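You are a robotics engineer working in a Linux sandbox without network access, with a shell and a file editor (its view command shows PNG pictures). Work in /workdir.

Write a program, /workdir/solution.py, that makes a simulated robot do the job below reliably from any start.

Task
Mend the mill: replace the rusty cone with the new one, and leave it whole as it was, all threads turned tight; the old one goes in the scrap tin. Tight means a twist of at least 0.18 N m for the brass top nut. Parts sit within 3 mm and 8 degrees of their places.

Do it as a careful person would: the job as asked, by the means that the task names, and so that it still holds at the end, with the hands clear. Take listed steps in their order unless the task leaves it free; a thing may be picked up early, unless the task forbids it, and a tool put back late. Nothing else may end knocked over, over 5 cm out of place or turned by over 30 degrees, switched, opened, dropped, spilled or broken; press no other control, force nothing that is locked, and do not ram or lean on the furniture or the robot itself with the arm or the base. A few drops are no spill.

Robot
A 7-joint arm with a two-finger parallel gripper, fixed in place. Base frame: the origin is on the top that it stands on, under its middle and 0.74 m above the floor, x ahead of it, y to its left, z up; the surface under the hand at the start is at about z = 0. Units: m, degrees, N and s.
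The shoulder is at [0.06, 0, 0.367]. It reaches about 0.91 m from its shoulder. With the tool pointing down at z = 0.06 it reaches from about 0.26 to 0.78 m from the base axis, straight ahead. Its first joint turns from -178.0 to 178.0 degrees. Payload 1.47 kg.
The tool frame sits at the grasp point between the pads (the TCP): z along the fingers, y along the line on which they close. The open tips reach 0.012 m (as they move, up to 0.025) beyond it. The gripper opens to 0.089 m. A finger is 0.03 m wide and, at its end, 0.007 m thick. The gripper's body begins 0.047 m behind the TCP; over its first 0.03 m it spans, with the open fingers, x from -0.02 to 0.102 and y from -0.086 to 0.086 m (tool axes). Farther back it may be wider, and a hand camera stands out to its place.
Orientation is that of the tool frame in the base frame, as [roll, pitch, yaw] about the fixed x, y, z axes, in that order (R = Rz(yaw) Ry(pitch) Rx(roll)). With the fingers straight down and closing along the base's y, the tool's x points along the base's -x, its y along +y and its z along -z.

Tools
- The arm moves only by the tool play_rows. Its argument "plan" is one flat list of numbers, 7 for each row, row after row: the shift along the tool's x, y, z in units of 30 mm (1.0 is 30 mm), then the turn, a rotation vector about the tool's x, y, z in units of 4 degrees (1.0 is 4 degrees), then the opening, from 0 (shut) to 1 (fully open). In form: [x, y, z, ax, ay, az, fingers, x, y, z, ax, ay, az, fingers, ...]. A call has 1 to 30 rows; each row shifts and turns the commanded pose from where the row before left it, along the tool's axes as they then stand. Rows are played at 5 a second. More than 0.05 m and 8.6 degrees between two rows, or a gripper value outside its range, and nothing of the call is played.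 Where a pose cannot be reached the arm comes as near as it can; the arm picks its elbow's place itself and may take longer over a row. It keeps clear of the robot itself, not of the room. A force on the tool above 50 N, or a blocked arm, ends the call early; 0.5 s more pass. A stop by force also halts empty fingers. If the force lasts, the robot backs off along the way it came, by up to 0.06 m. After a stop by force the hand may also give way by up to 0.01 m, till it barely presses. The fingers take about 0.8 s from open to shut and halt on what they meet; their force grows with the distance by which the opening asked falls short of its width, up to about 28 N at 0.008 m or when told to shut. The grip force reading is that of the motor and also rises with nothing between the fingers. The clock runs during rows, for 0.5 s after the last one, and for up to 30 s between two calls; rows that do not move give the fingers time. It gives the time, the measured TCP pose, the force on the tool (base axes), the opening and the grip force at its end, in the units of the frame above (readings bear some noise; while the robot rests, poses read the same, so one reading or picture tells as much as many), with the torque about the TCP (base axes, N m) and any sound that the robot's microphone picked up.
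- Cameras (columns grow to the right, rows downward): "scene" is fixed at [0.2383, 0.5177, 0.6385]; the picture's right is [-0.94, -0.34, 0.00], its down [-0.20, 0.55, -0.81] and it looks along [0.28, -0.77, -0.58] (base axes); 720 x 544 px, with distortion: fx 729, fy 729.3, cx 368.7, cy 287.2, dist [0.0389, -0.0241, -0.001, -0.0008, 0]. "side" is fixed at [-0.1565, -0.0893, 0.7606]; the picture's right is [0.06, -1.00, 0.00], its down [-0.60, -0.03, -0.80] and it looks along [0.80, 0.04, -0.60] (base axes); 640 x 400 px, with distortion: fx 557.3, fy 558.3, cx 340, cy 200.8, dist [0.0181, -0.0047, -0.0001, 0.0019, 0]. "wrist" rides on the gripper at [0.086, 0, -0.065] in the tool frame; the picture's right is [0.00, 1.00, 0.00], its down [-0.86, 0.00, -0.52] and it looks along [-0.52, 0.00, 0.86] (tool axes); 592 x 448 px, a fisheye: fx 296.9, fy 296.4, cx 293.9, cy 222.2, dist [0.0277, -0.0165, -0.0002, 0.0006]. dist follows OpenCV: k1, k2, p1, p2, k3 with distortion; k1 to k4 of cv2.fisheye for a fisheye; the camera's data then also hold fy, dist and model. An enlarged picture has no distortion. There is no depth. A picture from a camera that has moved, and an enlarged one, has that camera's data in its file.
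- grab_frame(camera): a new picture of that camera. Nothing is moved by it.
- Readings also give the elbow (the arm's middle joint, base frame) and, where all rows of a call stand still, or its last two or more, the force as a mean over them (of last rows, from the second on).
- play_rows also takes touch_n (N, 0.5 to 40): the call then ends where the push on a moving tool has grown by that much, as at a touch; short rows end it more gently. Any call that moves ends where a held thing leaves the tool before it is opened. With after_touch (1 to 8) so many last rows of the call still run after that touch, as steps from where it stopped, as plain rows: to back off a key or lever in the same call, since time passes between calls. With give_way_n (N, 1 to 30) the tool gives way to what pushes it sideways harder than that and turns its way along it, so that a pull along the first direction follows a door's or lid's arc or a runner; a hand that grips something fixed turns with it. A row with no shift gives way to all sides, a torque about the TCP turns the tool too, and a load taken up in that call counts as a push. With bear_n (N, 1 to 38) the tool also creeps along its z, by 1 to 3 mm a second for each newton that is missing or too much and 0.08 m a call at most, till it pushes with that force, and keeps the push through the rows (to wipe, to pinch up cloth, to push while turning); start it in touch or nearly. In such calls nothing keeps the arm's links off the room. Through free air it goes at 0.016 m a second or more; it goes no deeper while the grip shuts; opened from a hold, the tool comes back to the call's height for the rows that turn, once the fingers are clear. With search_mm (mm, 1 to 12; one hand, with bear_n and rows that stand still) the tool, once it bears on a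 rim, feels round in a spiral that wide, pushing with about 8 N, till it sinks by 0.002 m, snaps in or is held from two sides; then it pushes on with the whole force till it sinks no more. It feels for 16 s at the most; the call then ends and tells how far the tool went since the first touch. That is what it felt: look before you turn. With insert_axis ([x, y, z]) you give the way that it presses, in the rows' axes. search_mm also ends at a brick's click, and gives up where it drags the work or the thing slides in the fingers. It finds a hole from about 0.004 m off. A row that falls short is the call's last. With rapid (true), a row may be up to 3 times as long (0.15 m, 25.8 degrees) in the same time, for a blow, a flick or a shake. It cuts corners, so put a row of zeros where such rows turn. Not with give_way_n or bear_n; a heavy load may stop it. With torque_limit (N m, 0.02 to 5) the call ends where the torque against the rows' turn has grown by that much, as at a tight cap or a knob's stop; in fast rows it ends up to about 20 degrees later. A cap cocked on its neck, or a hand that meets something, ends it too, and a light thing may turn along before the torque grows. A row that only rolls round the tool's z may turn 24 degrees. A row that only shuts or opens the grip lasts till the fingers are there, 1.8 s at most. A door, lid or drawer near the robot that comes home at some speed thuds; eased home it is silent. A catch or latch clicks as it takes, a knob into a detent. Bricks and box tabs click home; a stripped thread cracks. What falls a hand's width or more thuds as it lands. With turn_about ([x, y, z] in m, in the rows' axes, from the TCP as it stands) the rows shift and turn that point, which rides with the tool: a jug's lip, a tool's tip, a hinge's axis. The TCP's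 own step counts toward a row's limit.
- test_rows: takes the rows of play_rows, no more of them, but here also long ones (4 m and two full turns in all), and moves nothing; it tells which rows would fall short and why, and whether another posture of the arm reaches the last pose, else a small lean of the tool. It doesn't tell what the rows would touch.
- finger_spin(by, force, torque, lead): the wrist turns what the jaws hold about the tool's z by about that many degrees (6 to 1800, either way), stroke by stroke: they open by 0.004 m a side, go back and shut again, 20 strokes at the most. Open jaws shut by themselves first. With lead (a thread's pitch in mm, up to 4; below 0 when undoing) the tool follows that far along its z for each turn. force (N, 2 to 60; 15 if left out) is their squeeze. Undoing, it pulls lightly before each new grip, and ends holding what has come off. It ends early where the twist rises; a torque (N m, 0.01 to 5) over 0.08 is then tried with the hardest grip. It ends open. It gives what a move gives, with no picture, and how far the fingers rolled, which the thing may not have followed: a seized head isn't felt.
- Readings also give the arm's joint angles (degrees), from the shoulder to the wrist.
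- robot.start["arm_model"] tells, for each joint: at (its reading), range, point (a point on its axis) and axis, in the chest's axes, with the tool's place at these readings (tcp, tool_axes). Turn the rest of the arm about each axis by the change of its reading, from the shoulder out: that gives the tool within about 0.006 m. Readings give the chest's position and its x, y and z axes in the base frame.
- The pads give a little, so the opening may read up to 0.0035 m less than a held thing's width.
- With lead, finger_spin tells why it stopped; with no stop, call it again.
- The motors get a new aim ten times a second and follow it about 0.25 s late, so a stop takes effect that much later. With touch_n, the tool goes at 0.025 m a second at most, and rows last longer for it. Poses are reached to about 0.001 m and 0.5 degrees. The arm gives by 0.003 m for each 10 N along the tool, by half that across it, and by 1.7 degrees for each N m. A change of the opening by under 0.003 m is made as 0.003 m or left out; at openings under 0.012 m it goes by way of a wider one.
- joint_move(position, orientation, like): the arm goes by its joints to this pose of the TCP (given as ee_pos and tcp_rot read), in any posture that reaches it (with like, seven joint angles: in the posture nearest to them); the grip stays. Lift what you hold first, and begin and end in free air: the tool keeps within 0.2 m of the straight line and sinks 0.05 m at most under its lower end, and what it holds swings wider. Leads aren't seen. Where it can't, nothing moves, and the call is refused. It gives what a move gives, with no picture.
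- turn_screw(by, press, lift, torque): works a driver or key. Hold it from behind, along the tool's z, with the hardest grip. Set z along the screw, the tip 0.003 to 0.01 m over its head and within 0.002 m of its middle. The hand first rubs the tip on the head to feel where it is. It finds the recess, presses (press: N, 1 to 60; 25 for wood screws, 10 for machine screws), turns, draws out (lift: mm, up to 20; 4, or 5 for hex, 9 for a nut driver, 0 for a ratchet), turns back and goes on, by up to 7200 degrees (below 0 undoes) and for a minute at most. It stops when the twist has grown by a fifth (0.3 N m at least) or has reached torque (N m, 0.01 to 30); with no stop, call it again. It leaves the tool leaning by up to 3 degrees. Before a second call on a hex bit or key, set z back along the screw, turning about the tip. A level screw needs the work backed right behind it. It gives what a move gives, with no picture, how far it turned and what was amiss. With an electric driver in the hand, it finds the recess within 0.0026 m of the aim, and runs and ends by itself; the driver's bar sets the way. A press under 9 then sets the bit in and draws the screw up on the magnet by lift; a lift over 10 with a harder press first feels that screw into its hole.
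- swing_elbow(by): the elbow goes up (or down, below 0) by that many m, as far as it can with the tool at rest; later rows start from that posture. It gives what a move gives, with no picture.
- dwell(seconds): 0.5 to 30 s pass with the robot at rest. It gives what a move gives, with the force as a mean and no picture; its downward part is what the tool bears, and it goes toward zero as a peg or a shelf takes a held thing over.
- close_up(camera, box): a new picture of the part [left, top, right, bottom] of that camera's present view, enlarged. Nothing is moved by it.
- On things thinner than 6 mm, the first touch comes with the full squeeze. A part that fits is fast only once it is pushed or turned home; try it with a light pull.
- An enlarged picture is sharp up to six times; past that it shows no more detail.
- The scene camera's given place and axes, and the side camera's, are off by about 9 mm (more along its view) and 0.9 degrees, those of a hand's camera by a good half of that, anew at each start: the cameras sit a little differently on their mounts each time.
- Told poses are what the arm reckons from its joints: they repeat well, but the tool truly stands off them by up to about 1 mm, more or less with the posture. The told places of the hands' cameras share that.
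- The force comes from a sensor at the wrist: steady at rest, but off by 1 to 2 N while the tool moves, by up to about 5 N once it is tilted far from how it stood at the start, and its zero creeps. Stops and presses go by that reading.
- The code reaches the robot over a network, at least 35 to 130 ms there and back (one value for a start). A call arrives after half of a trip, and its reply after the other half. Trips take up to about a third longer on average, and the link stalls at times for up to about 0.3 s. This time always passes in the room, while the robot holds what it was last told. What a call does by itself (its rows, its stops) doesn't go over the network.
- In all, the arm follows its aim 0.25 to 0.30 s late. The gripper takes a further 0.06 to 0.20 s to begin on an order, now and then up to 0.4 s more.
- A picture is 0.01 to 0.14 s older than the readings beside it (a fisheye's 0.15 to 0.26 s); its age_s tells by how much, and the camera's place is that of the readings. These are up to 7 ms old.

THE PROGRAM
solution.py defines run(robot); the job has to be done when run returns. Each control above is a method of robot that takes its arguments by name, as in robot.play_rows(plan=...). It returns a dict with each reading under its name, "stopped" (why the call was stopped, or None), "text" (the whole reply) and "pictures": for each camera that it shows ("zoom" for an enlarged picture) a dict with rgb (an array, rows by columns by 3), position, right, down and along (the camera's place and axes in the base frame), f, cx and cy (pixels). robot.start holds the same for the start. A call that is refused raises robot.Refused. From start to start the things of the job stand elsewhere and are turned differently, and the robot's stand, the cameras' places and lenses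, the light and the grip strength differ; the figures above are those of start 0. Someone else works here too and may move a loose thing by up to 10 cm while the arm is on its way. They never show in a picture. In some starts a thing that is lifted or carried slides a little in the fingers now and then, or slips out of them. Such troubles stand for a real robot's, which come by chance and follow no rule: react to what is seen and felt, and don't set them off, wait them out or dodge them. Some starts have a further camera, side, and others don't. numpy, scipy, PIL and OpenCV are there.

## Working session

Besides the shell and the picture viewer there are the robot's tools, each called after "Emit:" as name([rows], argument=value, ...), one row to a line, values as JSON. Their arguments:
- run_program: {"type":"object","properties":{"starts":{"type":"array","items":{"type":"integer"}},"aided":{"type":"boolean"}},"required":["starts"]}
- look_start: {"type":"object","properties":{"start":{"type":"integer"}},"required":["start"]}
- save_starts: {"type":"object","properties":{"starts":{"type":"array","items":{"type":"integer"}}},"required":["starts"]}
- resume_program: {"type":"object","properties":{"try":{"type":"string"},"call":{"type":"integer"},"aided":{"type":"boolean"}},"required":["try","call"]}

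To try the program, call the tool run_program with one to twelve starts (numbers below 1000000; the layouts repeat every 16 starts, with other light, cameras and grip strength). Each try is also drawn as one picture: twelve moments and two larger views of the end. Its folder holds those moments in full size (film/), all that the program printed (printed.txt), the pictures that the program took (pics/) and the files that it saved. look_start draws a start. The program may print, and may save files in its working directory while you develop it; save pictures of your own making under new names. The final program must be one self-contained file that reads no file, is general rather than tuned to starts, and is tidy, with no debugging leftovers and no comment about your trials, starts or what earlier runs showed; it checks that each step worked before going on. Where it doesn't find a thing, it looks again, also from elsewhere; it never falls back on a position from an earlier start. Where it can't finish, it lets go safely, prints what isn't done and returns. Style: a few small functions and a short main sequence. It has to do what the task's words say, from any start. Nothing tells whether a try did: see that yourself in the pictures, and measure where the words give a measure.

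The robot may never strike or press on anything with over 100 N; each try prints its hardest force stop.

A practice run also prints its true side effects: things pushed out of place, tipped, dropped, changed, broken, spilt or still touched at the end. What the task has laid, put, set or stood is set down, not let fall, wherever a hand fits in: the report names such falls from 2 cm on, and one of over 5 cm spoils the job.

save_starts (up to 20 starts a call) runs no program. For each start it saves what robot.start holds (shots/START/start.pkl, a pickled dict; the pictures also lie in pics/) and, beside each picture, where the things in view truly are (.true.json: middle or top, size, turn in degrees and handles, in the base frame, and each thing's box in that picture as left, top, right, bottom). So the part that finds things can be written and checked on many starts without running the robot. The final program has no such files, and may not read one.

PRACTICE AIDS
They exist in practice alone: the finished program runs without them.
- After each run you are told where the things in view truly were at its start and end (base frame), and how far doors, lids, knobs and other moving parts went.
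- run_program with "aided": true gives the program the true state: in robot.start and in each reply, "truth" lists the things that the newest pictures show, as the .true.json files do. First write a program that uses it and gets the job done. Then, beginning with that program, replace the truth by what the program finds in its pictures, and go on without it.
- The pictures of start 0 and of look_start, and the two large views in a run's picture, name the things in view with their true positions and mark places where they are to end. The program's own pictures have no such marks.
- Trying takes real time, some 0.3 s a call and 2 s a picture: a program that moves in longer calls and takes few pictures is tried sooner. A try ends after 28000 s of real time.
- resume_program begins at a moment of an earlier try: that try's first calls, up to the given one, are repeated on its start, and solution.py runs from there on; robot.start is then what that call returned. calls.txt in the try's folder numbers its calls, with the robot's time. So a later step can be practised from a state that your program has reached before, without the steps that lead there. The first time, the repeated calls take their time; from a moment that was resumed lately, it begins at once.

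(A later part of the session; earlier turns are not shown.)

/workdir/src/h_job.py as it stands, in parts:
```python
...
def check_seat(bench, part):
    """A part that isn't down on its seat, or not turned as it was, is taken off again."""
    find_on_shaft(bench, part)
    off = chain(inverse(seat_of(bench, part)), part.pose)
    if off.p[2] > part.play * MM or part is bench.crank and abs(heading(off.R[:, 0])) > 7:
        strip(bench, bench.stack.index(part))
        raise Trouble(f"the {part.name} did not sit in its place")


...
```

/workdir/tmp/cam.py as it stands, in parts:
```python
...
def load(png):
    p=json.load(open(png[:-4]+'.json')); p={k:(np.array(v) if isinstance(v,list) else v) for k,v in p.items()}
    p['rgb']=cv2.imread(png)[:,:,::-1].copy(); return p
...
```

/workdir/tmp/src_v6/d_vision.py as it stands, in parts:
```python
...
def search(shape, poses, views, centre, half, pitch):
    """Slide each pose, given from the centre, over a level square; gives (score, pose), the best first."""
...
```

Emit:
run_program(starts=[100,101,102,103,104,105])

```text
start 100: the program ran to its end; ended at 931 s after 229 calls; force stops 0; side effects: none; picture: runs/028_start100/film.png
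truly, at the start (base frame, m): pimento mill middle [0.39, -0.564, 0.081], turned -89.0 degrees; new cone middle [0.211, -0.423, 0.026], turned -178.0 degrees; mill crank middle [0.39, -0.597, 0.155], turned -89.0 degrees; brass top nut middle [0.39, -0.564, 0.161], turned -89.0 degrees; rusty cone middle [0.39, -0.564, 0.112], turned -89.0 degrees; scrap tin top [0.331, -0.371, 0.004], turned 127.0 degrees; grater drum middle [0.42, -0.158, 0.046], turned -90.0 degrees; grater crank middle [0.358, -0.24, 0.016], turned 0.0 degrees; wooden pusher middle [0.215, -0.252, 0.035], turned -90.0 degrees; scrap tin middle [0.331, -0.371, 0.011], turned 127.0 degrees; crank grip middle [0.34, -0.15, 0.023], turned -90.0 degrees; thumb nut middle [0.262, -0.186, 0.012], turned -90.0 degrees; pimento mill leaflet middle [0.612, -0.441, 0.133], turned -94.0 degrees; thumb nut middle [0.2, -0.186, 0.012], turned -90.0 degrees; lock pin middle [0.228, -0.125, 0.009], turned -90.0 degrees
truly, at the end (base frame, m): pimento mill middle [0.389, -0.564, 0.081], turned -89.0 degrees; new cone middle [0.389, -0.564, 0.112], turned 146.0 degrees; mill crank middle [0.389, -0.596, 0.155], turned -91.0 degrees; brass top nut middle [0.389, -0.564, 0.161], turned 96.0 degrees; rusty cone middle [0.33, -0.372, 0.03], turned -150.0 degrees; scrap tin top [0.331, -0.371, 0.004], turned 127.0 degrees; scrap tin middle [0.331, -0.371, 0.011], turned 127.0 degrees; wooden pusher middle [0.215, -0.252, 0.035], turned -90.0 degrees; grater crank middle [0.358, -0.24, 0.016], turned 0.0 degrees; thumb nut middle [0.262, -0.186, 0.012], turned -90.0 degrees; grater drum middle [0.42, -0.158, 0.046], turned -90.0 degrees; crank grip middle [0.34, -0.15, 0.023], turned -90.0 degrees; thumb nut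 middle [0.2, -0.186, 0.012], turned -90.0 degrees; pimento mill leaflet middle [0.612, -0.441, 0.133], turned -94.0 degrees; lock pin middle [0.228, -0.125, 0.009], turned -90.0 degrees; green grater base middle [0.37, -0.005, 0.023], turned -90.0 degrees

start 101: the program ran to its end; ended at 908 s after 235 calls; force stops 0; side effects: none; picture: runs/028_start101/film.png
truly, at the start (base frame, m): pimento mill middle [0.633, -0.072, 0.081], turned -27.0 degrees; new cone middle [0.494, -0.333, 0.026], turned 47.0 degrees; mill crank middle [0.663, -0.087, 0.155], turned -27.0 degrees; brass top nut middle [0.633, -0.072, 0.161], turned -27.0 degrees; rusty cone middle [0.633, -0.072, 0.112], turned -27.0 degrees; scrap tin top [0.44, -0.164, 0.004], turned 68.0 degrees; scrap tin middle [0.44, -0.164, 0.011], turned 68.0 degrees
truly, at the end (base frame, m): pimento mill middle [0.633, -0.072, 0.081], turned -27.0 degrees; new cone middle [0.634, -0.071, 0.112], turned -37.0 degrees; mill crank middle [0.662, -0.087, 0.155], turned -29.0 degrees; brass top nut middle [0.633, -0.072, 0.161], turned -32.0 degrees; rusty cone middle [0.439, -0.164, 0.03], turned -138.0 degrees; scrap tin top [0.44, -0.164, 0.004], turned 68.0 degrees; scrap tin middle [0.44, -0.164, 0.011], turned 68.0 degrees; wooden pusher middle [0.33, -0.026, 0.035], turned -45.0 degrees; thumb nut middle [0.273, 0.01, 0.012], turned -45.0 degrees; thumb nut middle [0.317, 0.054, 0.012], turned -45.0 degrees; grater crank middle [0.423, 0.084, 0.016], turned 45.0 degrees; lock pin middle [0.25, 0.073, 0.009], turned -45.0 degrees; grater drum middle [0.409, 0.185, 0.046], turned -45.0 degrees

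start 102: the program ran to its end; ended at 895 s after 234 calls; force stops 0; side effects: none; picture: runs/028_start102/film.png
truly, at the start (base frame, m): pimento mill middle [0.342, -0.511, 0.081], turned -88.0 degrees; new cone middle [0.195, -0.497, 0.026], turned 119.0 degrees; mill crank middle [0.343, -0.544, 0.155], turned -88.0 degrees; brass top nut middle [0.342, -0.511, 0.161], turned -88.0 degrees; rusty cone middle [0.342, -0.511, 0.112], turned -88.0 degrees; scrap tin top [0.125, -0.597, 0.004], turned 99.0 degrees; grater crank middle [0.308, -0.29, 0.016], turned 0.0 degrees; grater drum middle [0.37, -0.208, 0.046], turned -90.0 degrees; pimento mill leaflet middle [0.551, -0.487, 0.133], turned -90.0 degrees; wooden pusher middle [0.165, -0.302, 0.035], turned -90.0 degrees; crank grip middle [0.29, -0.2, 0.023], turned -90.0 degrees; thumb nut middle [0.212, -0.236, 0.012], turned -90.0 degrees; thumb nut middle [0.15, -0.236, 0.012], turned -90.0 degrees; lock pin middle [0.178, -0.175, 0.009], turned -90.0 degrees; scrap tin middle [0.125, -0.597, 0.011], turned 99.0 degrees
truly, at the end (base frame, m): pimento mill middle [0.342, -0.511, 0.081], turned -88.0 degrees; new cone middle [0.342, -0.511, 0.112], turned 113.0 degrees; mill crank middle [0.345, -0.543, 0.155], turned -85.0 degrees; brass top nut middle [0.342, -0.511, 0.161], turned 115.0 degrees; rusty cone middle [0.123, -0.599, 0.03], turned 162.0 degrees; scrap tin top [0.125, -0.597, 0.004], turned 99.0 degrees; scrap tin middle [0.125, -0.597, 0.011], turned 99.0 degrees; wooden pusher middle [0.165, -0.302, 0.035], turned -90.0 degrees; thumb nut middle [0.15, -0.236, 0.012], turned -90.0 degrees; grater crank middle [0.308, -0.29, 0.016], turned 0.0 degrees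; thumb nut middle [0.212, -0.236, 0.012], turned -90.0 degrees

start 103: the program ran to its end; ended at 840 s after 215 calls; force stops 0; side effects: none; picture: runs/028_start103/film.png
truly, at the start (base frame, m): pimento mill middle [0.38, -0.501, 0.081], turned -82.0 degrees; new cone middle [0.316, -0.632, 0.026], turned 50.0 degrees; mill crank middle [0.384, -0.533, 0.155], turned -82.0 degrees; brass top nut middle [0.38, -0.501, 0.161], turned -82.0 degrees; rusty cone middle [0.38, -0.501, 0.112], turned -82.0 degrees; scrap tin top [0.181, -0.509, 0.004], turned 46.0 degrees; wooden pusher middle [0.165, -0.352, 0.035], turned -90.0 degrees; thumb nut middle [0.15, -0.286, 0.012], turned -90.0 degrees; thumb nut middle [0.212, -0.286, 0.012], turned -90.0 degrees; scrap tin middle [0.181, -0.509, 0.011], turned 46.0 degrees; grater crank middle [0.308, -0.34, 0.016], turned 0.0 degrees; crank grip middle [0.29, -0.25, 0.023], turned -90.0 degrees; lock pin middle [0.179, -0.225, 0.009], turned -90.0 degrees; grater drum middle [0.37, -0.258, 0.046], turned -90.0 degrees
truly, at the end (base frame, m): pimento mill middle [0.381, -0.5, 0.081], turned -81.0 degrees; new cone middle [0.381, -0.499, 0.112], turned 27.0 degrees; mill crank middle [0.386, -0.531, 0.155], turned -80.0 degrees; brass top nut middle [0.381, -0.5, 0.161], turned -60.0 degrees; rusty cone middle [0.181, -0.509, 0.03], turned -176.0 degrees; scrap tin top [0.181, -0.509, 0.004], turned 46.0 degrees; scrap tin middle [0.181, -0.509, 0.011], turned 46.0 degrees; wooden pusher middle [0.165, -0.352, 0.035], turned -90.0 degrees; grater crank middle [0.308, -0.34, 0.016], turned 0.0 degrees; thumb nut middle [0.212, -0.286, 0.012], turned -90.0 degrees; thumb nut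 middle [0.15, -0.286, 0.012], turned -90.0 degrees; crank grip middle [0.29, -0.25, 0.023], turned -90.0 degrees; lock pin middle [0.179, -0.225, 0.009], turned -90.0 degrees; grater drum middle [0.37, -0.258, 0.046], turned -90.0 degrees; pimento mill leaflet middle [0.582, -0.524, 0.133], turned -90.0 degrees

start 104: the program ran to its end; ended at 1020 s after 240 calls; force stops 0; side effects: none; picture: runs/028_start104/film.png
truly, at the start (base frame, m): pimento mill middle [0.332, -0.474, 0.081], turned -81.0 degrees; new cone middle [0.211, -0.66, 0.026], turned -101.0 degrees; mill crank middle [0.338, -0.506, 0.155], turned -81.0 degrees; brass top nut middle [0.332, -0.474, 0.161], turned -81.0 degrees; rusty cone middle [0.332, -0.474, 0.112], turned -81.0 degrees; scrap tin top [0.123, -0.557, 0.004], turned -77.0 degrees; wooden pusher middle [0.165, -0.302, 0.035], turned -90.0 degrees; crank grip middle [0.29, -0.2, 0.023], turned -90.0 degrees; grater drum middle [0.37, -0.208, 0.046], turned -90.0 degrees; thumb nut middle [0.212, -0.236, 0.012], turned -90.0 degrees; grater crank middle [0.308, -0.29, 0.016], turned 0.0 degrees; thumb nut middle [0.15, -0.236, 0.012], turned -90.0 degrees; lock pin middle [0.178, -0.175, 0.009], turned -90.0 degrees; green grater base middle [0.32, -0.055, 0.023], turned -90.0 degrees; pimento mill leaflet middle [0.531, -0.472, 0.133], turned -89.0 degrees
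truly, at the end (base frame, m): pimento mill middle [0.332, -0.472, 0.081], turned -80.0 degrees; new cone middle [0.333, -0.472, 0.112], turned 177.0 degrees; mill crank middle [0.338, -0.504, 0.155], turned -81.0 degrees; brass top nut middle [0.332, -0.472, 0.161], turned 46.0 degrees; rusty cone middle [0.122, -0.559, 0.03], turned 175.0 degrees; scrap tin top [0.123, -0.557, 0.004], turned -77.0 degrees; scrap tin middle [0.123, -0.557, 0.011], turned -77.0 degrees; wooden pusher middle [0.165, -0.302, 0.035], turned -90.0 degrees; thumb nut middle [0.15, -0.236, 0.012], turned -90.0 degrees; grater crank middle [0.308, -0.29, 0.016], turned 0.0 degrees; thumb nut middle [0.212, -0.236, 0.012], turned -90.0 degrees; pimento mill leaflet middle [0.531, -0.472, 0.133], turned -89.0 degrees
Trouble: the part slipped out of the fingers

start 105: the program ran to its end; ended at 865 s after 214 calls; force stops 0; side effects: none; picture: runs/028_start105/film.png
truly, at the start (base frame, m): pimento mill middle [0.387, -0.444, 0.081], turned -107.0 degrees; new cone middle [0.074, -0.564, 0.026], turned 14.0 degrees; mill crank middle [0.377, -0.476, 0.155], turned -107.0 degrees; brass top nut middle [0.387, -0.444, 0.161], turned -107.0 degrees; rusty cone middle [0.387, -0.445, 0.112], turned -107.0 degrees; scrap tin top [0.222, -0.419, 0.004], turned -46.0 degrees; grater drum middle [0.42, -0.208, 0.046], turned -90.0 degrees; crank grip middle [0.34, -0.2, 0.023], turned -90.0 degrees; green grater base middle [0.37, -0.055, 0.023], turned -90.0 degrees; thumb nut middle [0.262, -0.236, 0.012], turned -90.0 degrees; lock pin middle [0.228, -0.175, 0.009], turned -90.0 degrees; coconut chunk middle [0.225, 0.015, 0.012], turned -78.0 degrees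; coconut grater leaflet middle [0.634, -0.02, 0.133], turned -90.0 degrees; thumb nut middle [0.2, -0.236, 0.012], turned -90.0 degrees; grater crank middle [0.358, -0.29, 0.016], turned 0.0 degrees
truly, at the end (base frame, m): pimento mill middle [0.387, -0.444, 0.081], turned -107.0 degrees; new cone middle [0.387, -0.445, 0.112], turned 62.0 degrees; mill crank middle [0.375, -0.475, 0.155], turned -112.0 degrees; brass top nut middle [0.387, -0.444, 0.161], turned -75.0 degrees; rusty cone middle [0.222, -0.418, 0.03], turned -178.0 degrees; scrap tin top [0.222, -0.419, 0.004], turned -46.0 degrees; scrap tin middle [0.222, -0.419, 0.011], turned -46.0 degrees; wooden pusher middle [0.215, -0.302, 0.035], turned -90.0 degrees; thumb nut middle [0.2, -0.236, 0.012], turned -90.0 degrees; thumb nut middle [0.262, -0.236, 0.012], turned -90.0 degrees; grater crank middle [0.358, -0.29, 0.016], turned 0.0 degrees; crank grip middle [0.34, -0.2, 0.023], turned -90.0 degrees; lock pin middle [0.228, -0.175, 0.009], turned -90.0 degrees; grater drum middle [0.42, -0.208, 0.046], turned -90.0 degrees; pimento mill leaflet middle [0.621, -0.47, 0.133], turned -89.0 degrees
```

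```bash
cd /workdir && cat > tmp/t7.py <<'E'
import re,glob,os,numpy as np
rows=[]
w=lambda a:(a+180)%360-180
for run in sorted(glob.glob('/workdir/runs/02[0-7]*')):
    T=open(run+'/trace.txt').read().split('\n'); mill=None; seq=[]; stage='init'; m0=None
    for l in T:
        m=re.search(r'recognised mill True.*\] y(\S+) t\S+ err .*\] y(-?\d+) t',l)
        if m: mill=float(m[2]); millest=float(m[1])
        if l.startswith('== put_on crank'): stage='placed'
        if l.startswith('== tighten'): stage='final'
        m=re.search(r'see_on_shaft crank like \S+ dz[-\d.]+ .*?\] y(\S+) t\S+ err .*\] y(-?\d+) t',l)
        if m and mill is not None: seq.append((stage,w(float(m[1])-float(m[2])),w(float(m[2])-mill)))
    d={s:(a,b) for s,a,b in seq}; d['init']=seq[0][1:] if seq else None
    if 'final' in d and 'placed' in d: rows.append((d['init'][0],*d['placed'],*d['final']))
r=np.array(rows); np.set_printoptions(precision=1,suppress=True,linewidth=150)
print(len(r)); print('init meas err, placed meas err, placed true off, final meas err, final true off'); print(r.mean(0),r.std(0)); print(r[np.argsort(-abs(r[:,4]))][:10]); print('tighten shift',(r[:,4]-r[:,2]).mean(),(r[:,4]-r[:,2]).std(), np.corrcoef(r[:,0],r[:,2])[0,1])
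E
python3 tmp/t7.py
```

```text
34
init meas err, placed meas err, placed true off, final meas err, final true off
[ 0.3 -0.1  3.1  0.1  2.3] [ 0.8  0.7 15.3  0.9 15.4]
[[ 1.  -0.1 91.   0.3 90. ]
 [-0.3  0.3 -2.  -1.4 -4. ]
 [-1.5  0.1 -2.   0.1 -3. ]
 [ 1.5 -0.1  2.   0.2  3. ]
 [ 0.3  1.1 -1.  -1.3 -3. ]
 [-0.2 -1.7 -1.   0.3 -3. ]
 [ 0.6 -0.1  1.   0.2  2. ]
 [-0.1 -0.2  1.   0.5 -2. ]
 [ 0.6 -0.2  1.   0.1  2. ]
 [-0.1 -0.2  1.   0.  -2. ]]
tighten shift -0.7647058823529411 1.2141039670911935 0.20749495985100083
```

View /workdir/runs/028_start105/film.png

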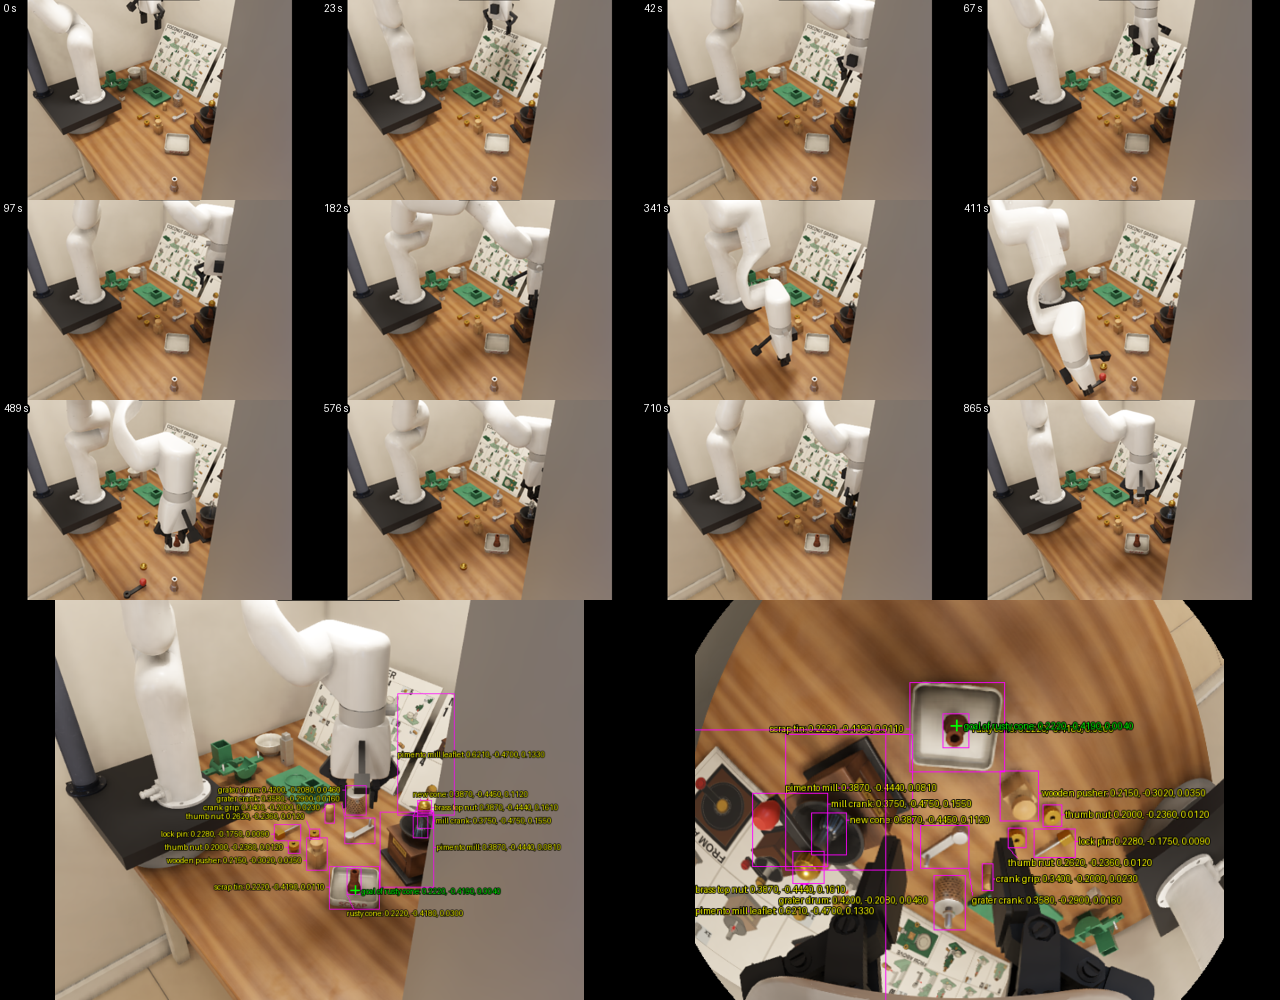

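```bash
cd /workdir && sed -i 's/abs(heading(off.R\[:, 0\])) > 7:/abs(heading(off.R[:, 0])) > 5:/' src/h_job.py && python3 build.py && diff tmp/solution_v6.py solution.py; cp solution.py tmp/solution_v7.py
```

```text
1252 lines
1190c1190
<     if off.p[2] > part.play * MM or part is bench.crank and abs(heading(off.R[:, 0])) > 7:
---
>     if off.p[2] > part.play * MM or part is bench.crank and abs(heading(off.R[:, 0])) > 5:
```

Emit:
run_program(starts=[106,107,108,109,110,111])

```text
start 106: the program ran to its end; ended at 832 s after 211 calls; force stops 0; side effects: none; picture: runs/029_start106/film.png
truly, at the start (base frame, m): pimento mill middle [0.37, -0.41, 0.081], turned -75.0 degrees; new cone middle [0.205, -0.481, 0.026], turned -50.0 degrees; mill crank middle [0.379, -0.442, 0.155], turned -75.0 degrees; brass top nut middle [0.37, -0.41, 0.161], turned -75.0 degrees; rusty cone middle [0.371, -0.41, 0.112], turned -75.0 degrees; scrap tin top [0.03, -0.503, 0.004], turned 171.0 degrees; grater drum middle [0.37, -0.158, 0.046], turned -90.0 degrees; crank grip middle [0.29, -0.15, 0.023], turned -90.0 degrees; green grater base middle [0.32, -0.005, 0.023], turned -90.0 degrees; grater crank middle [0.308, -0.24, 0.016], turned 0.0 degrees; coconut grater leaflet middle [0.584, 0.03, 0.133], turned -90.0 degrees; thumb nut middle [0.212, -0.186, 0.012], turned -90.0 degrees
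truly, at the end (base frame, m): pimento mill middle [0.371, -0.41, 0.081], turned -75.0 degrees; new cone middle [0.371, -0.41, 0.112], turned -44.0 degrees; mill crank middle [0.379, -0.441, 0.155], turned -76.0 degrees; brass top nut middle [0.371, -0.41, 0.161], turned 8.0 degrees; rusty cone middle [0.03, -0.504, 0.03], turned 150.0 degrees; scrap tin top [0.03, -0.503, 0.004], turned 171.0 degrees; scrap tin middle [0.03, -0.503, 0.011], turned 171.0 degrees; wooden pusher middle [0.165, -0.252, 0.035], turned -90.0 degrees; thumb nut middle [0.15, -0.186, 0.012], turned -90.0 degrees; thumb nut middle [0.212, -0.186, 0.012], turned -90.0 degrees

start 107: the program ran to its end; ended at 938 s after 244 calls; force stops 0; side effects: none; picture: runs/029_start107/film.png
truly, at the start (base frame, m): pimento mill middle [0.341, -0.48, 0.081], turned -40.0 degrees; new cone middle [0.16, -0.73, 0.026], turned 32.0 degrees; mill crank middle [0.366, -0.502, 0.155], turned -40.0 degrees; brass top nut middle [0.341, -0.48, 0.161], turned -40.0 degrees; rusty cone middle [0.341, -0.48, 0.112], turned -40.0 degrees; scrap tin top [0.13, -0.555, 0.004], turned -30.0 degrees; scrap tin middle [0.13, -0.555, 0.011], turned -30.0 degrees; wooden pusher middle [0.165, -0.352, 0.035], turned -90.0 degrees; thumb nut middle [0.15, -0.286, 0.012], turned -90.0 degrees
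truly, at the end (base frame, m): pimento mill middle [0.341, -0.48, 0.081], turned -40.0 degrees; new cone middle [0.34, -0.48, 0.112], turned -16.0 degrees; mill crank middle [0.365, -0.501, 0.155], turned -40.0 degrees; brass top nut middle [0.341, -0.48, 0.161], turned 7.0 degrees; rusty cone middle [0.13, -0.555, 0.03], turned -145.0 degrees; scrap tin top [0.13, -0.555, 0.004], turned -30.0 degrees; scrap tin middle [0.13, -0.555, 0.011], turned -30.0 degrees; wooden pusher middle [0.165, -0.352, 0.035], turned -90.0 degrees; thumb nut middle [0.15, -0.286, 0.012], turned -90.0 degrees; thumb nut middle [0.212, -0.286, 0.012], turned -90.0 degrees; grater crank middle [0.308, -0.34, 0.016], turned 0.0 degrees; lock pin middle [0.178, -0.225, 0.009], turned -90.0 degrees; crank grip middle [0.29, -0.25, 0.023], turned -90.0 degrees; grater drum middle [0.37, -0.258, 0.046], turned -90.0 degrees

start 108: the program ran to its end; ended at 1049 s after 278 calls; force stops 0; side effects: none; picture: runs/029_start108/film.png
truly, at the start (base frame, m): pimento mill middle [0.097, -0.624, 0.081], turned -50.0 degrees; new cone middle [0.404, -0.427, 0.026], turned 142.0 degrees; mill crank middle [0.118, -0.649, 0.155], turned -50.0 degrees; brass top nut middle [0.097, -0.624, 0.161], turned -50.0 degrees; rusty cone middle [0.097, -0.624, 0.112], turned -50.0 degrees; scrap tin top [0.272, -0.48, 0.004], turned 20.0 degrees; wooden pusher middle [0.215, -0.352, 0.035], turned -90.0 degrees; thumb nut middle [0.2, -0.286, 0.012], turned -90.0 degrees; scrap tin middle [0.272, -0.48, 0.011], turned 20.0 degrees; thumb nut middle [0.262, -0.286, 0.012], turned -90.0 degrees; lock pin middle [0.228, -0.225, 0.009], turned -90.0 degrees; grater crank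 middle [0.358, -0.34, 0.016], turned 0.0 degrees
truly, at the end (base frame, m): pimento mill middle [0.097, -0.624, 0.081], turned -50.0 degrees; new cone middle [0.098, -0.624, 0.112], turned -32.0 degrees; mill crank middle [0.118, -0.649, 0.155], turned -50.0 degrees; brass top nut middle [0.097, -0.624, 0.161], turned -152.0 degrees; rusty cone middle [0.272, -0.48, 0.03], turned -125.0 degrees; scrap tin top [0.272, -0.48, 0.004], turned 20.0 degrees; scrap tin middle [0.272, -0.48, 0.011], turned 20.0 degrees; wooden pusher middle [0.217, -0.347, 0.035], turned -100.0 degrees; grater crank middle [0.358, -0.34, 0.016], turned 0.0 degrees; thumb nut middle [0.262, -0.286, 0.012], turned -90.0 degrees; thumb nut middle [0.2, -0.286, 0.012], turned -90.0 degrees; crank grip middle [0.34, -0.25, 0.023], turned -90.0 degrees; grater drum middle [0.42, -0.258, 0.046], turned -90.0 degrees; lock pin middle [0.228, -0.225, 0.009], turned -90.0 degrees; pimento mill leaflet middle [0.599, -0.533, 0.133], turned -86.0 degrees
Trouble: the part slipped out of the fingers
Trouble: the part slipped out of the fingers

start 109: the program ran to its end; ended at 1051 s after 231 calls; force stops 0; side effects: none; picture: runs/029_start109/film.png
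truly, at the start (base frame, m): pimento mill middle [0.359, -0.619, 0.081], turned -91.0 degrees; new cone middle [0.228, -0.631, 0.026], turned -77.0 degrees; mill crank middle [0.358, -0.652, 0.155], turned -91.0 degrees; brass top nut middle [0.359, -0.619, 0.161], turned -91.0 degrees; rusty cone middle [0.359, -0.619, 0.112], turned -91.0 degrees; scrap tin top [0.316, -0.411, 0.004], turned -132.0 degrees; grater drum middle [0.42, -0.208, 0.046], turned -90.0 degrees; crank grip middle [0.34, -0.2, 0.023], turned -90.0 degrees; grater crank middle [0.358, -0.29, 0.016], turned 0.0 degrees; thumb nut middle [0.262, -0.236, 0.012], turned -90.0 degrees; wooden pusher middle [0.215, -0.302, 0.035], turned -90.0 degrees; thumb nut middle [0.2, -0.236, 0.012], turned -90.0 degrees; lock pin middle [0.228, -0.175, 0.009], turned -90.0 degrees; green grater base middle [0.37, -0.055, 0.023], turned -90.0 degrees; scrap tin middle [0.316, -0.411, 0.011], turned -132.0 degrees; pimento mill leaflet middle [0.568, -0.492, 0.133], turned -99.0 degrees
truly, at the end (base frame, m): pimento mill middle [0.358, -0.619, 0.081], turned -90.0 degrees; new cone middle [0.359, -0.62, 0.112], turned -27.0 degrees; mill crank middle [0.357, -0.652, 0.155], turned -93.0 degrees; brass top nut middle [0.358, -0.619, 0.161], turned 99.0 degrees; rusty cone middle [0.317, -0.411, 0.03], turned -154.0 degrees; scrap tin top [0.316, -0.411, 0.004], turned -132.0 degrees; scrap tin middle [0.316, -0.411, 0.011], turned -132.0 degrees; wooden pusher middle [0.215, -0.302, 0.035], turned -90.0 degrees; grater crank middle [0.358, -0.29, 0.016], turned 0.0 degrees; thumb nut middle [0.262, -0.236, 0.012], turned -90.0 degrees; pimento mill leaflet middle [0.568, -0.492, 0.133], turned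 -99.0 degrees; crank grip middle [0.34, -0.2, 0.023], turned -90.0 degrees; grater drum middle [0.42, -0.208, 0.046], turned -90.0 degrees; thumb nut middle [0.2, -0.236, 0.012], turned -90.0 degrees; lock pin middle [0.228, -0.175, 0.009], turned -90.0 degrees; green grater base middle [0.37, -0.055, 0.023], turned -90.0 degrees

start 110: the program ran to its end; ended at 865 s after 217 calls; force stops 0; side effects: none; picture: runs/029_start110/film.png
truly, at the start (base frame, m): pimento mill middle [0.387, -0.501, 0.081], turned -76.0 degrees; new cone middle [0.05, -0.486, 0.026], turned -37.0 degrees; mill crank middle [0.395, -0.533, 0.155], turned -76.0 degrees; brass top nut middle [0.387, -0.501, 0.161], turned -76.0 degrees; rusty cone middle [0.388, -0.501, 0.112], turned -76.0 degrees; scrap tin top [0.203, -0.492, 0.004], turned -75.0 degrees; grater crank middle [0.358, -0.24, 0.016], turned 0.0 degrees; grater drum middle [0.42, -0.158, 0.046], turned -90.0 degrees; pimento mill leaflet middle [0.602, -0.436, 0.133], turned -91.0 degrees; wooden pusher middle [0.215, -0.252, 0.035], turned -90.0 degrees; crank grip middle [0.34, -0.15, 0.023], turned -90.0 degrees; thumb nut middle [0.262, -0.186, 0.012], turned -90.0 degrees; thumb nut middle [0.2, -0.186, 0.012], turned -90.0 degrees; scrap tin middle [0.203, -0.492, 0.011], turned -75.0 degrees; lock pin middle [0.228, -0.125, 0.009], turned -90.0 degrees
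truly, at the end (base frame, m): pimento mill middle [0.39, -0.501, 0.081], turned -77.0 degrees; new cone middle [0.391, -0.5, 0.112], turned -63.0 degrees; mill crank middle [0.398, -0.532, 0.155], turned -76.0 degrees; brass top nut middle [0.39, -0.501, 0.161], turned 47.0 degrees; rusty cone middle [0.203, -0.492, 0.03], turned 168.0 degrees; scrap tin top [0.203, -0.492, 0.004], turned -75.0 degrees; scrap tin middle [0.203, -0.492, 0.011], turned -75.0 degrees; wooden pusher middle [0.215, -0.252, 0.035], turned -90.0 degrees; grater crank middle [0.358, -0.24, 0.016], turned 0.0 degrees; thumb nut middle [0.2, -0.186, 0.012], turned -90.0 degrees; thumb nut middle [0.262, -0.186, 0.012], turned -90.0 degrees; pimento mill leaflet middle [0.602, -0.436, 0.133], turned -91.0 degrees; crank grip middle [0.34, -0.15, 0.023], turned -90.0 degrees; lock pin middle [0.228, -0.125, 0.009], turned -90.0 degrees

start 111: the program ran to its end; ended at 822 s after 209 calls; force stops 0; side effects: none; picture: runs/029_start111/film.png
truly, at the start (base frame, m): pimento mill middle [0.351, -0.439, 0.081], turned -95.0 degrees; new cone middle [0.238, -0.703, 0.026], turned -60.0 degrees; mill crank middle [0.348, -0.472, 0.155], turned -95.0 degrees; brass top nut middle [0.351, -0.439, 0.161], turned -95.0 degrees; rusty cone middle [0.351, -0.439, 0.112], turned -95.0 degrees; scrap tin top [0.207, -0.552, 0.004], turned 87.0 degrees; wooden pusher middle [0.165, -0.352, 0.035], turned -90.0 degrees; thumb nut middle [0.15, -0.286, 0.012], turned -90.0 degrees; thumb nut middle [0.212, -0.286, 0.012], turned -90.0 degrees; scrap tin middle [0.207, -0.552, 0.011], turned 87.0 degrees; lock pin middle [0.178, -0.225, 0.009], turned -90.0 degrees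; grater crank middle [0.308, -0.34, 0.016], turned 0.0 degrees; crank grip middle [0.29, -0.25, 0.023], turned -90.0 degrees
truly, at the end (base frame, m): pimento mill middle [0.351, -0.439, 0.081], turned -95.0 degrees; new cone middle [0.351, -0.439, 0.112], turned -119.0 degrees; mill crank middle [0.348, -0.471, 0.155], turned -95.0 degrees; brass top nut middle [0.351, -0.439, 0.161], turned 108.0 degrees; rusty cone middle [0.206, -0.551, 0.03], turned 131.0 degrees; scrap tin top [0.207, -0.552, 0.004], turned 87.0 degrees; scrap tin middle [0.207, -0.552, 0.011], turned 87.0 degrees; wooden pusher middle [0.165, -0.352, 0.035], turned -90.0 degrees; grater crank middle [0.308, -0.34, 0.016], turned 0.0 degrees; thumb nut middle [0.212, -0.286, 0.012], turned -90.0 degrees; thumb nut middle [0.15, -0.286, 0.012], turned -90.0 degrees; pimento mill leaflet middle [0.552, -0.531, 0.133], turned -85.0 degrees; crank grip middle [0.29, -0.25, 0.023], turned -90.0 degrees; grater drum middle [0.37, -0.258, 0.046], turned -90.0 degrees; lock pin middle [0.178, -0.225, 0.009], turned -90.0 degrees
```

View /workdir/runs/029_start108/film.png

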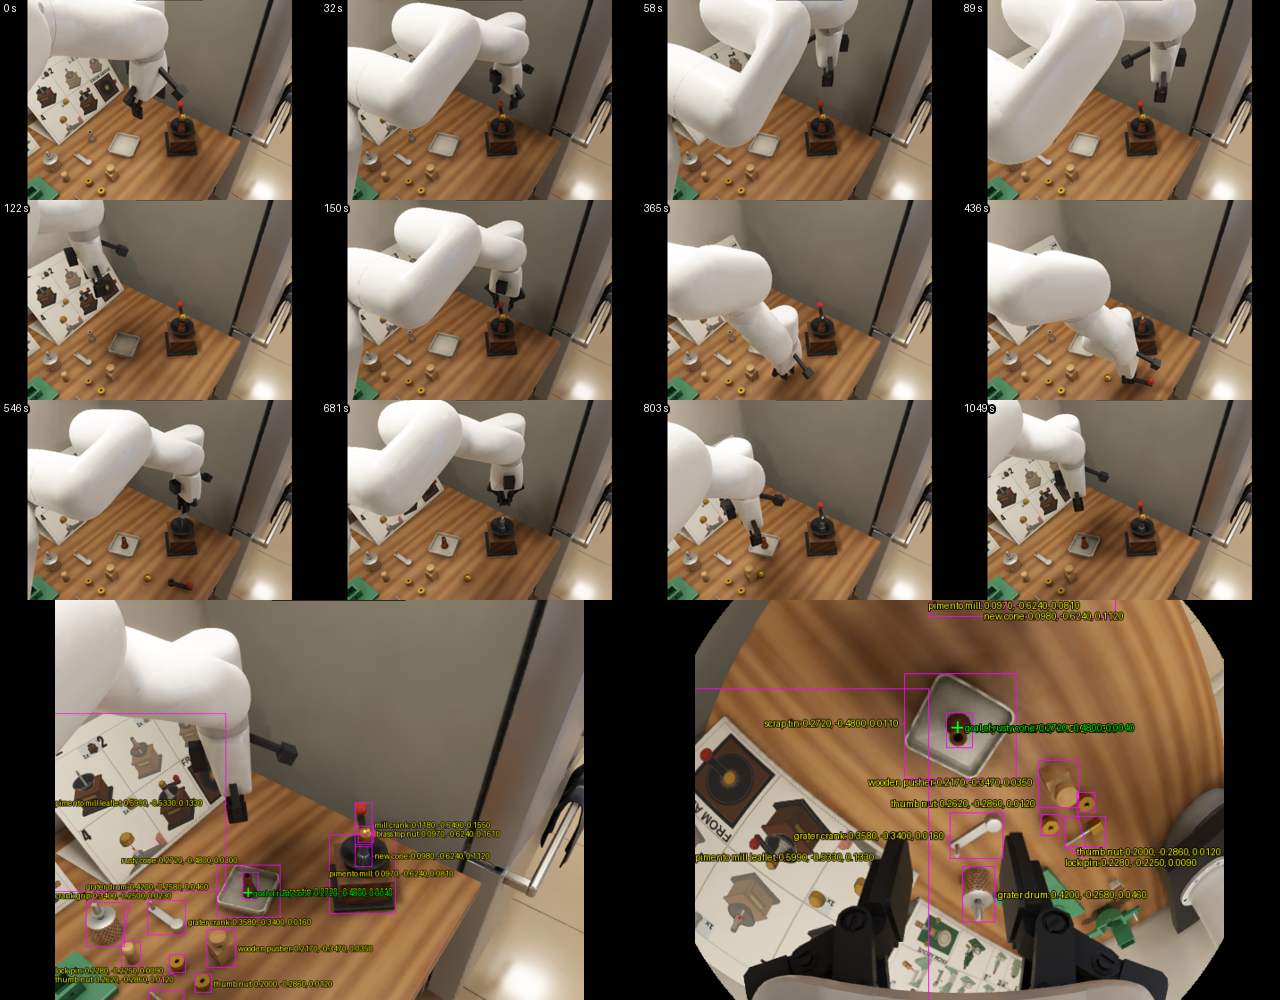

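```bash
cd /workdir && head -c 600 runs/029_start108/calls.txt; echo; python3 - <<'E'
import pickle,numpy as np
d=pickle.load(open('runs/026_start43/log.pkl','rb')); last=None
for e in d['log']:
    for t in e['truth']:
        if t['name']=='wooden pusher' and 'centre' in t:
            k=(tuple(t['centre']),t['yaw'])
            if k!=last: print(e['tag'],k,'prev seen',prev if last else None); last=k
            prev=e['tag']
E
grep -nE 'TROUBLE|EMUL|^==' runs/026_start43/trace.txt | cut -c1-60 | tr '\n' ';' | cut -c1-1500
```

```text
1 0.1 s grab_frame
2 1.2 s play_rows
3 2.4 s joint_move
4 4.1 s play_rows
5 4.2 s grab_frame
6 8.8 s play_rows
7 8.9 s grab_frame
8 13.8 s play_rows
9 13.9 s grab_frame
10 18.0 s play_rows
11 18.1 s close_up
12 25.7 s play_rows
13 27.2 s play_rows
14 27.3 s close_up
15 32.2 s play_rows
16 33.5 s play_rows
17 33.6 s close_up
18 38.5 s play_rows
19 38.6 s close_up
20 48.0 s play_rows
21 48.1 s grab_frame
22 52.6 s play_rows
23 52.7 s grab_frame
24 57.7 s play_rows
25 57.8 s grab_frame
26 66.4 s play_rows
27 67.8 s play_rows
28 68.0 s close_up
29 72.4 s play_rows
30 72.5 s close_up
31 79.6 s play
1 ((0.165, -0.352, 0.035), -90.0) prev seen None
106 ((0.165, -0.349, 0.035), -100.0) prev seen 91
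4:== survey mill cpu0 mb106;43:== survey scrap tin cpu13 mb359;55:== survey new cone cpu16 mb429;61:== gather cpu18 mb448;62:== put_aside top nut cpu18 mb448;84:== set_down cpu18 mb448;86:!! EMULATED DROP;87:!! TROUBLE the part slipped out of the fingers;88:== back_off cpu19 mb448;92:== survey top nut cpu19 mb448;93:== rummage top nut cpu19 mb448;106:== gather cpu19 mb448;107:== put_aside top nut cpu19 mb448;129:== set_down cpu19 mb448;131:!! TROUBLE the part slipped out of the fingers;132:== back_off cpu19 mb448;136:== survey top nut cpu19 mb448;137:== rummage top nut cpu19 mb448;160:== gather cpu34 mb448;161:== put_aside crank cpu34 mb448;179:== set_down cpu40 mb448;191:== scrap rusty cone cpu42 mb448;212:== set_down cpu42 mb448;224:== check_tin cpu43 mb448;231:== put_on new cone cpu43 mb448;232:== fetch new cone cpu43 mb448;247:== set_down cpu45 mb448;294:== put_on crank cpu47 mb448;295:== fetch crank cpu47 mb448;332:== put_on top nut cpu55 mb448;333:== fetch top nut cpu55 mb448;357:== tighten cpu55 mb448;385:== check_tin cpu57 mb448;
```

```bash
cd /workdir && cmp solution.py tmp/solution_v7.py && echo same
```

```text
same
```

Emit:
run_program(starts=[112,113,114,115,116,117])

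```text
start 112: the program ran to its end; ended at 936 s after 249 calls; force stops 0; side effects: none; picture: runs/030_start112/film.png
truly, at the start (base frame, m): pimento mill middle [0.551, -0.008, 0.081], turned -97.0 degrees; new cone middle [0.508, -0.229, 0.026], turned -17.0 degrees; mill crank middle [0.547, -0.041, 0.155], turned -97.0 degrees; brass top nut middle [0.551, -0.008, 0.161], turned -97.0 degrees; rusty cone middle [0.551, -0.008, 0.112], turned -97.0 degrees; scrap tin top [0.401, -0.154, 0.004], turned -44.0 degrees; scrap tin middle [0.401, -0.154, 0.011], turned -44.0 degrees; wooden pusher middle [0.33, -0.026, 0.035], turned -45.0 degrees; thumb nut middle [0.273, 0.01, 0.012], turned -45.0 degrees
truly, at the end (base frame, m): pimento mill middle [0.547, -0.009, 0.081], turned -105.0 degrees; new cone middle [0.547, -0.009, 0.112], turned -52.0 degrees; mill crank middle [0.54, -0.04, 0.155], turned -103.0 degrees; brass top nut middle [0.547, -0.009, 0.161], turned 98.0 degrees; rusty cone middle [0.402, -0.155, 0.03], turned 121.0 degrees; scrap tin top [0.401, -0.154, 0.004], turned -44.0 degrees; scrap tin middle [0.401, -0.154, 0.011], turned -44.0 degrees; wooden pusher middle [0.33, -0.026, 0.035], turned -45.0 degrees; thumb nut middle [0.273, 0.01, 0.012], turned -45.0 degrees; thumb nut middle [0.317, 0.054, 0.012], turned -45.0 degrees; grater crank middle [0.423, 0.084, 0.016], turned 45.0 degrees; lock pin middle [0.25, 0.073, 0.009], turned -45.0 degrees; crank grip middle [0.346, 0.134, 0.023], turned -45.0 degrees; grater drum middle [0.409, 0.185, 0.046], turned -45.0 degrees
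Trouble: the part slipped out of the fingers
Trouble: the part slipped out of the fingers

start 113: the program ran to its end; ended at 1134 s after 303 calls; force stops 0; side effects: none; picture: runs/030_start113/film.png
truly, at the start (base frame, m): pimento mill middle [0.302, -0.66, 0.081], turned -132.0 degrees; new cone middle [0.255, -0.43, 0.026], turned 149.0 degrees; mill crank middle [0.28, -0.685, 0.155], turned -132.0 degrees; brass top nut middle [0.302, -0.66, 0.161], turned -132.0 degrees; rusty cone middle [0.302, -0.66, 0.112], turned -132.0 degrees; scrap tin top [0.132, -0.532, 0.004], turned -95.0 degrees; coconut grater leaflet middle [0.584, -0.07, 0.133], turned -90.0 degrees; grater drum middle [0.37, -0.258, 0.046], turned -90.0 degrees; green grater base middle [0.32, -0.105, 0.023], turned -90.0 degrees; crank grip middle [0.29, -0.25, 0.023], turned -90.0 degrees; grater crank middle [0.308, -0.34, 0.016], turned 0.0 degrees; thumb nut middle [0.212, -0.286, 0.012], turned -90.0 degrees
truly, at the end (base frame, m): pimento mill middle [0.304, -0.659, 0.081], turned -132.0 degrees; new cone middle [0.303, -0.659, 0.112], turned 117.0 degrees; mill crank middle [0.282, -0.684, 0.155], turned -131.0 degrees; brass top nut middle [0.304, -0.659, 0.161], turned -24.0 degrees; rusty cone middle [0.133, -0.533, 0.03], turned 102.0 degrees; scrap tin top [0.132, -0.532, 0.004], turned -95.0 degrees; scrap tin middle [0.132, -0.532, 0.011], turned -95.0 degrees; wooden pusher middle [0.165, -0.352, 0.035], turned -90.0 degrees; thumb nut middle [0.15, -0.286, 0.012], turned -90.0 degrees; thumb nut middle [0.212, -0.286, 0.012], turned -90.0 degrees; grater crank middle [0.308, -0.34, 0.016], turned 0.0 degrees; lock pin middle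 [0.179, -0.225, 0.009], turned -90.0 degrees; crank grip middle [0.29, -0.25, 0.023], turned -90.0 degrees; grater drum middle [0.37, -0.258, 0.046], turned -90.0 degrees; pimento mill leaflet middle [0.549, -0.528, 0.133], turned -88.0 degrees
Trouble: the part slipped out of the fingers
Trouble: the part slipped out of the fingers
Trouble: the part slipped out of the fingers

start 114: the program ran to its end; ended at 856 s after 213 calls; force stops 0; side effects: none; picture: runs/030_start114/film.png
truly, at the start (base frame, m): pimento mill middle [0.341, -0.596, 0.081], turned -136.0 degrees; new cone middle [0.289, -0.347, 0.026], turned 111.0 degrees; mill crank middle [0.317, -0.619, 0.155], turned -136.0 degrees; brass top nut middle [0.341, -0.596, 0.161], turned -136.0 degrees; rusty cone middle [0.341, -0.596, 0.112], turned -136.0 degrees; scrap tin top [0.1, -0.584, 0.004], turned -17.0 degrees; wooden pusher middle [0.165, -0.302, 0.035], turned -90.0 degrees; grater drum middle [0.37, -0.208, 0.046], turned -90.0 degrees; crank grip middle [0.29, -0.2, 0.023], turned -90.0 degrees; grater crank middle [0.308, -0.29, 0.016], turned 0.0 degrees; thumb nut middle [0.212, -0.236, 0.012], turned -90.0 degrees; thumb nut middle [0.15, -0.236, 0.012], turned -90.0 degrees; lock pin middle [0.178, -0.175, 0.009], turned -90.0 degrees; pimento mill leaflet middle [0.56, -0.479, 0.133], turned -95.0 degrees; green grater base middle [0.32, -0.055, 0.023], turned -90.0 degrees
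truly, at the end (base frame, m): pimento mill middle [0.341, -0.596, 0.081], turned -136.0 degrees; new cone middle [0.342, -0.596, 0.112], turned -54.0 degrees; mill crank middle [0.318, -0.618, 0.155], turned -135.0 degrees; brass top nut middle [0.341, -0.596, 0.161], turned 98.0 degrees; rusty cone middle [0.098, -0.584, 0.03], turned 96.0 degrees; scrap tin top [0.1, -0.584, 0.004], turned -17.0 degrees; scrap tin middle [0.1, -0.584, 0.011], turned -17.0 degrees; wooden pusher middle [0.165, -0.302, 0.035], turned -90.0 degrees; thumb nut middle [0.15, -0.236, 0.012], turned -90.0 degrees; grater crank middle [0.308, -0.29, 0.016], turned 0.0 degrees; thumb nut middle [0.212, -0.236, 0.012], turned -90.0 degrees

start 115: the program ran to its end; ended at 1435 s after 382 calls; force stops 0; side effects: none; picture: runs/030_start115/film.png
truly, at the start (base frame, m): pimento mill middle [0.227, -0.411, 0.081], turned -101.0 degrees; new cone middle [0.152, -0.544, 0.026], turned 88.0 degrees; mill crank middle [0.221, -0.444, 0.155], turned -101.0 degrees; brass top nut middle [0.227, -0.411, 0.161], turned -101.0 degrees; rusty cone middle [0.227, -0.411, 0.112], turned -101.0 degrees; scrap tin top [0.319, -0.578, 0.004], turned -114.0 degrees; wooden pusher middle [0.165, -0.252, 0.035], turned -90.0 degrees; thumb nut middle [0.212, -0.186, 0.012], turned -90.0 degrees; grater crank middle [0.308, -0.24, 0.016], turned 0.0 degrees; thumb nut middle [0.15, -0.186, 0.012], turned -90.0 degrees; crank grip middle [0.29, -0.15, 0.023], turned -90.0 degrees; grater drum middle [0.37, -0.158, 0.046], turned -90.0 degrees; lock pin middle [0.179, -0.125, 0.009], turned -90.0 degrees
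truly, at the end (base frame, m): pimento mill middle [0.227, -0.412, 0.081], turned -101.0 degrees; new cone middle [0.226, -0.412, 0.112], turned 58.0 degrees; mill crank middle [0.221, -0.444, 0.155], turned -100.0 degrees; brass top nut middle [0.227, -0.412, 0.161], turned -69.0 degrees; rusty cone middle [0.318, -0.58, 0.03], turned -164.0 degrees; scrap tin top [0.319, -0.578, 0.004], turned -114.0 degrees; scrap tin middle [0.319, -0.578, 0.011], turned -114.0 degrees; pimento mill leaflet middle [0.56, -0.437, 0.133], turned -94.0 degrees; grater crank middle [0.308, -0.24, 0.016], turned 0.0 degrees; wooden pusher middle [0.165, -0.252, 0.035], turned -90.0 degrees
Trouble: the part slipped out of the fingers
Trouble: the part slipped out of the fingers
Trouble: the part slipped out of the fingers
Trouble: the part slipped out of the fingers

start 116: the program ran to its end; ended at 897 s after 227 calls; force stops 0; side effects: none; picture: runs/030_start116/film.png
truly, at the start (base frame, m): pimento mill middle [0.39, -0.564, 0.081], turned -89.0 degrees; new cone middle [0.211, -0.423, 0.026], turned -178.0 degrees; mill crank middle [0.39, -0.597, 0.155], turned -89.0 degrees; brass top nut middle [0.39, -0.564, 0.161], turned -89.0 degrees; rusty cone middle [0.39, -0.564, 0.112], turned -89.0 degrees; scrap tin top [0.331, -0.371, 0.004], turned 127.0 degrees
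truly, at the end (base frame, m): pimento mill middle [0.39, -0.564, 0.081], turned -89.0 degrees; new cone middle [0.39, -0.564, 0.112], turned -156.0 degrees; mill crank middle [0.39, -0.596, 0.155], turned -89.0 degrees; brass top nut middle [0.39, -0.564, 0.161], turned -61.0 degrees; rusty cone middle [0.331, -0.372, 0.03], turned -21.0 degrees; scrap tin top [0.331, -0.371, 0.004], turned 127.0 degrees; scrap tin middle [0.331, -0.371, 0.011], turned 127.0 degrees; grater crank middle [0.358, -0.24, 0.016], turned 0.0 degrees; wooden pusher middle [0.215, -0.252, 0.035], turned -90.0 degrees; thumb nut middle [0.262, -0.186, 0.012], turned -90.0 degrees; grater drum middle [0.42, -0.158, 0.046], turned -90.0 degrees; thumb nut middle [0.2, -0.186, 0.012], turned -90.0 degrees; pimento mill leaflet middle [0.612, -0.441, 0.133], turned -94.0 degrees; lock pin middle [0.228, -0.125, 0.009], turned -90.0 degrees; green grater base middle [0.37, -0.005, 0.023], turned -90.0 degrees

start 117: the program ran to its end; ended at 911 s after 231 calls; force stops 0; side effects: none; picture: runs/030_start117/film.png
truly, at the start (base frame, m): pimento mill middle [0.633, -0.072, 0.081], turned -27.0 degrees; new cone middle [0.494, -0.333, 0.026], turned 47.0 degrees; mill crank middle [0.663, -0.087, 0.155], turned -27.0 degrees; brass top nut middle [0.633, -0.072, 0.161], turned -27.0 degrees; rusty cone middle [0.633, -0.072, 0.112], turned -27.0 degrees; scrap tin top [0.44, -0.164, 0.004], turned 68.0 degrees; scrap tin middle [0.44, -0.164, 0.011], turned 68.0 degrees
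truly, at the end (base frame, m): pimento mill middle [0.633, -0.072, 0.081], turned -27.0 degrees; new cone middle [0.633, -0.072, 0.112], turned -2.0 degrees; mill crank middle [0.663, -0.085, 0.155], turned -24.0 degrees; brass top nut middle [0.633, -0.072, 0.161], turned -15.0 degrees; rusty cone middle [0.443, -0.164, 0.03], turned -121.0 degrees; scrap tin top [0.44, -0.164, 0.004], turned 68.0 degrees; scrap tin middle [0.44, -0.164, 0.011], turned 68.0 degrees; wooden pusher middle [0.33, -0.026, 0.035], turned -45.0 degrees; thumb nut middle [0.273, 0.01, 0.012], turned -45.0 degrees; thumb nut middle [0.317, 0.054, 0.012], turned -45.0 degrees; grater crank middle [0.423, 0.084, 0.016], turned 45.0 degrees; lock pin middle [0.25, 0.073, 0.009], turned -45.0 degrees; grater drum middle [0.409, 0.185, 0.046], turned -45.0 degrees
```

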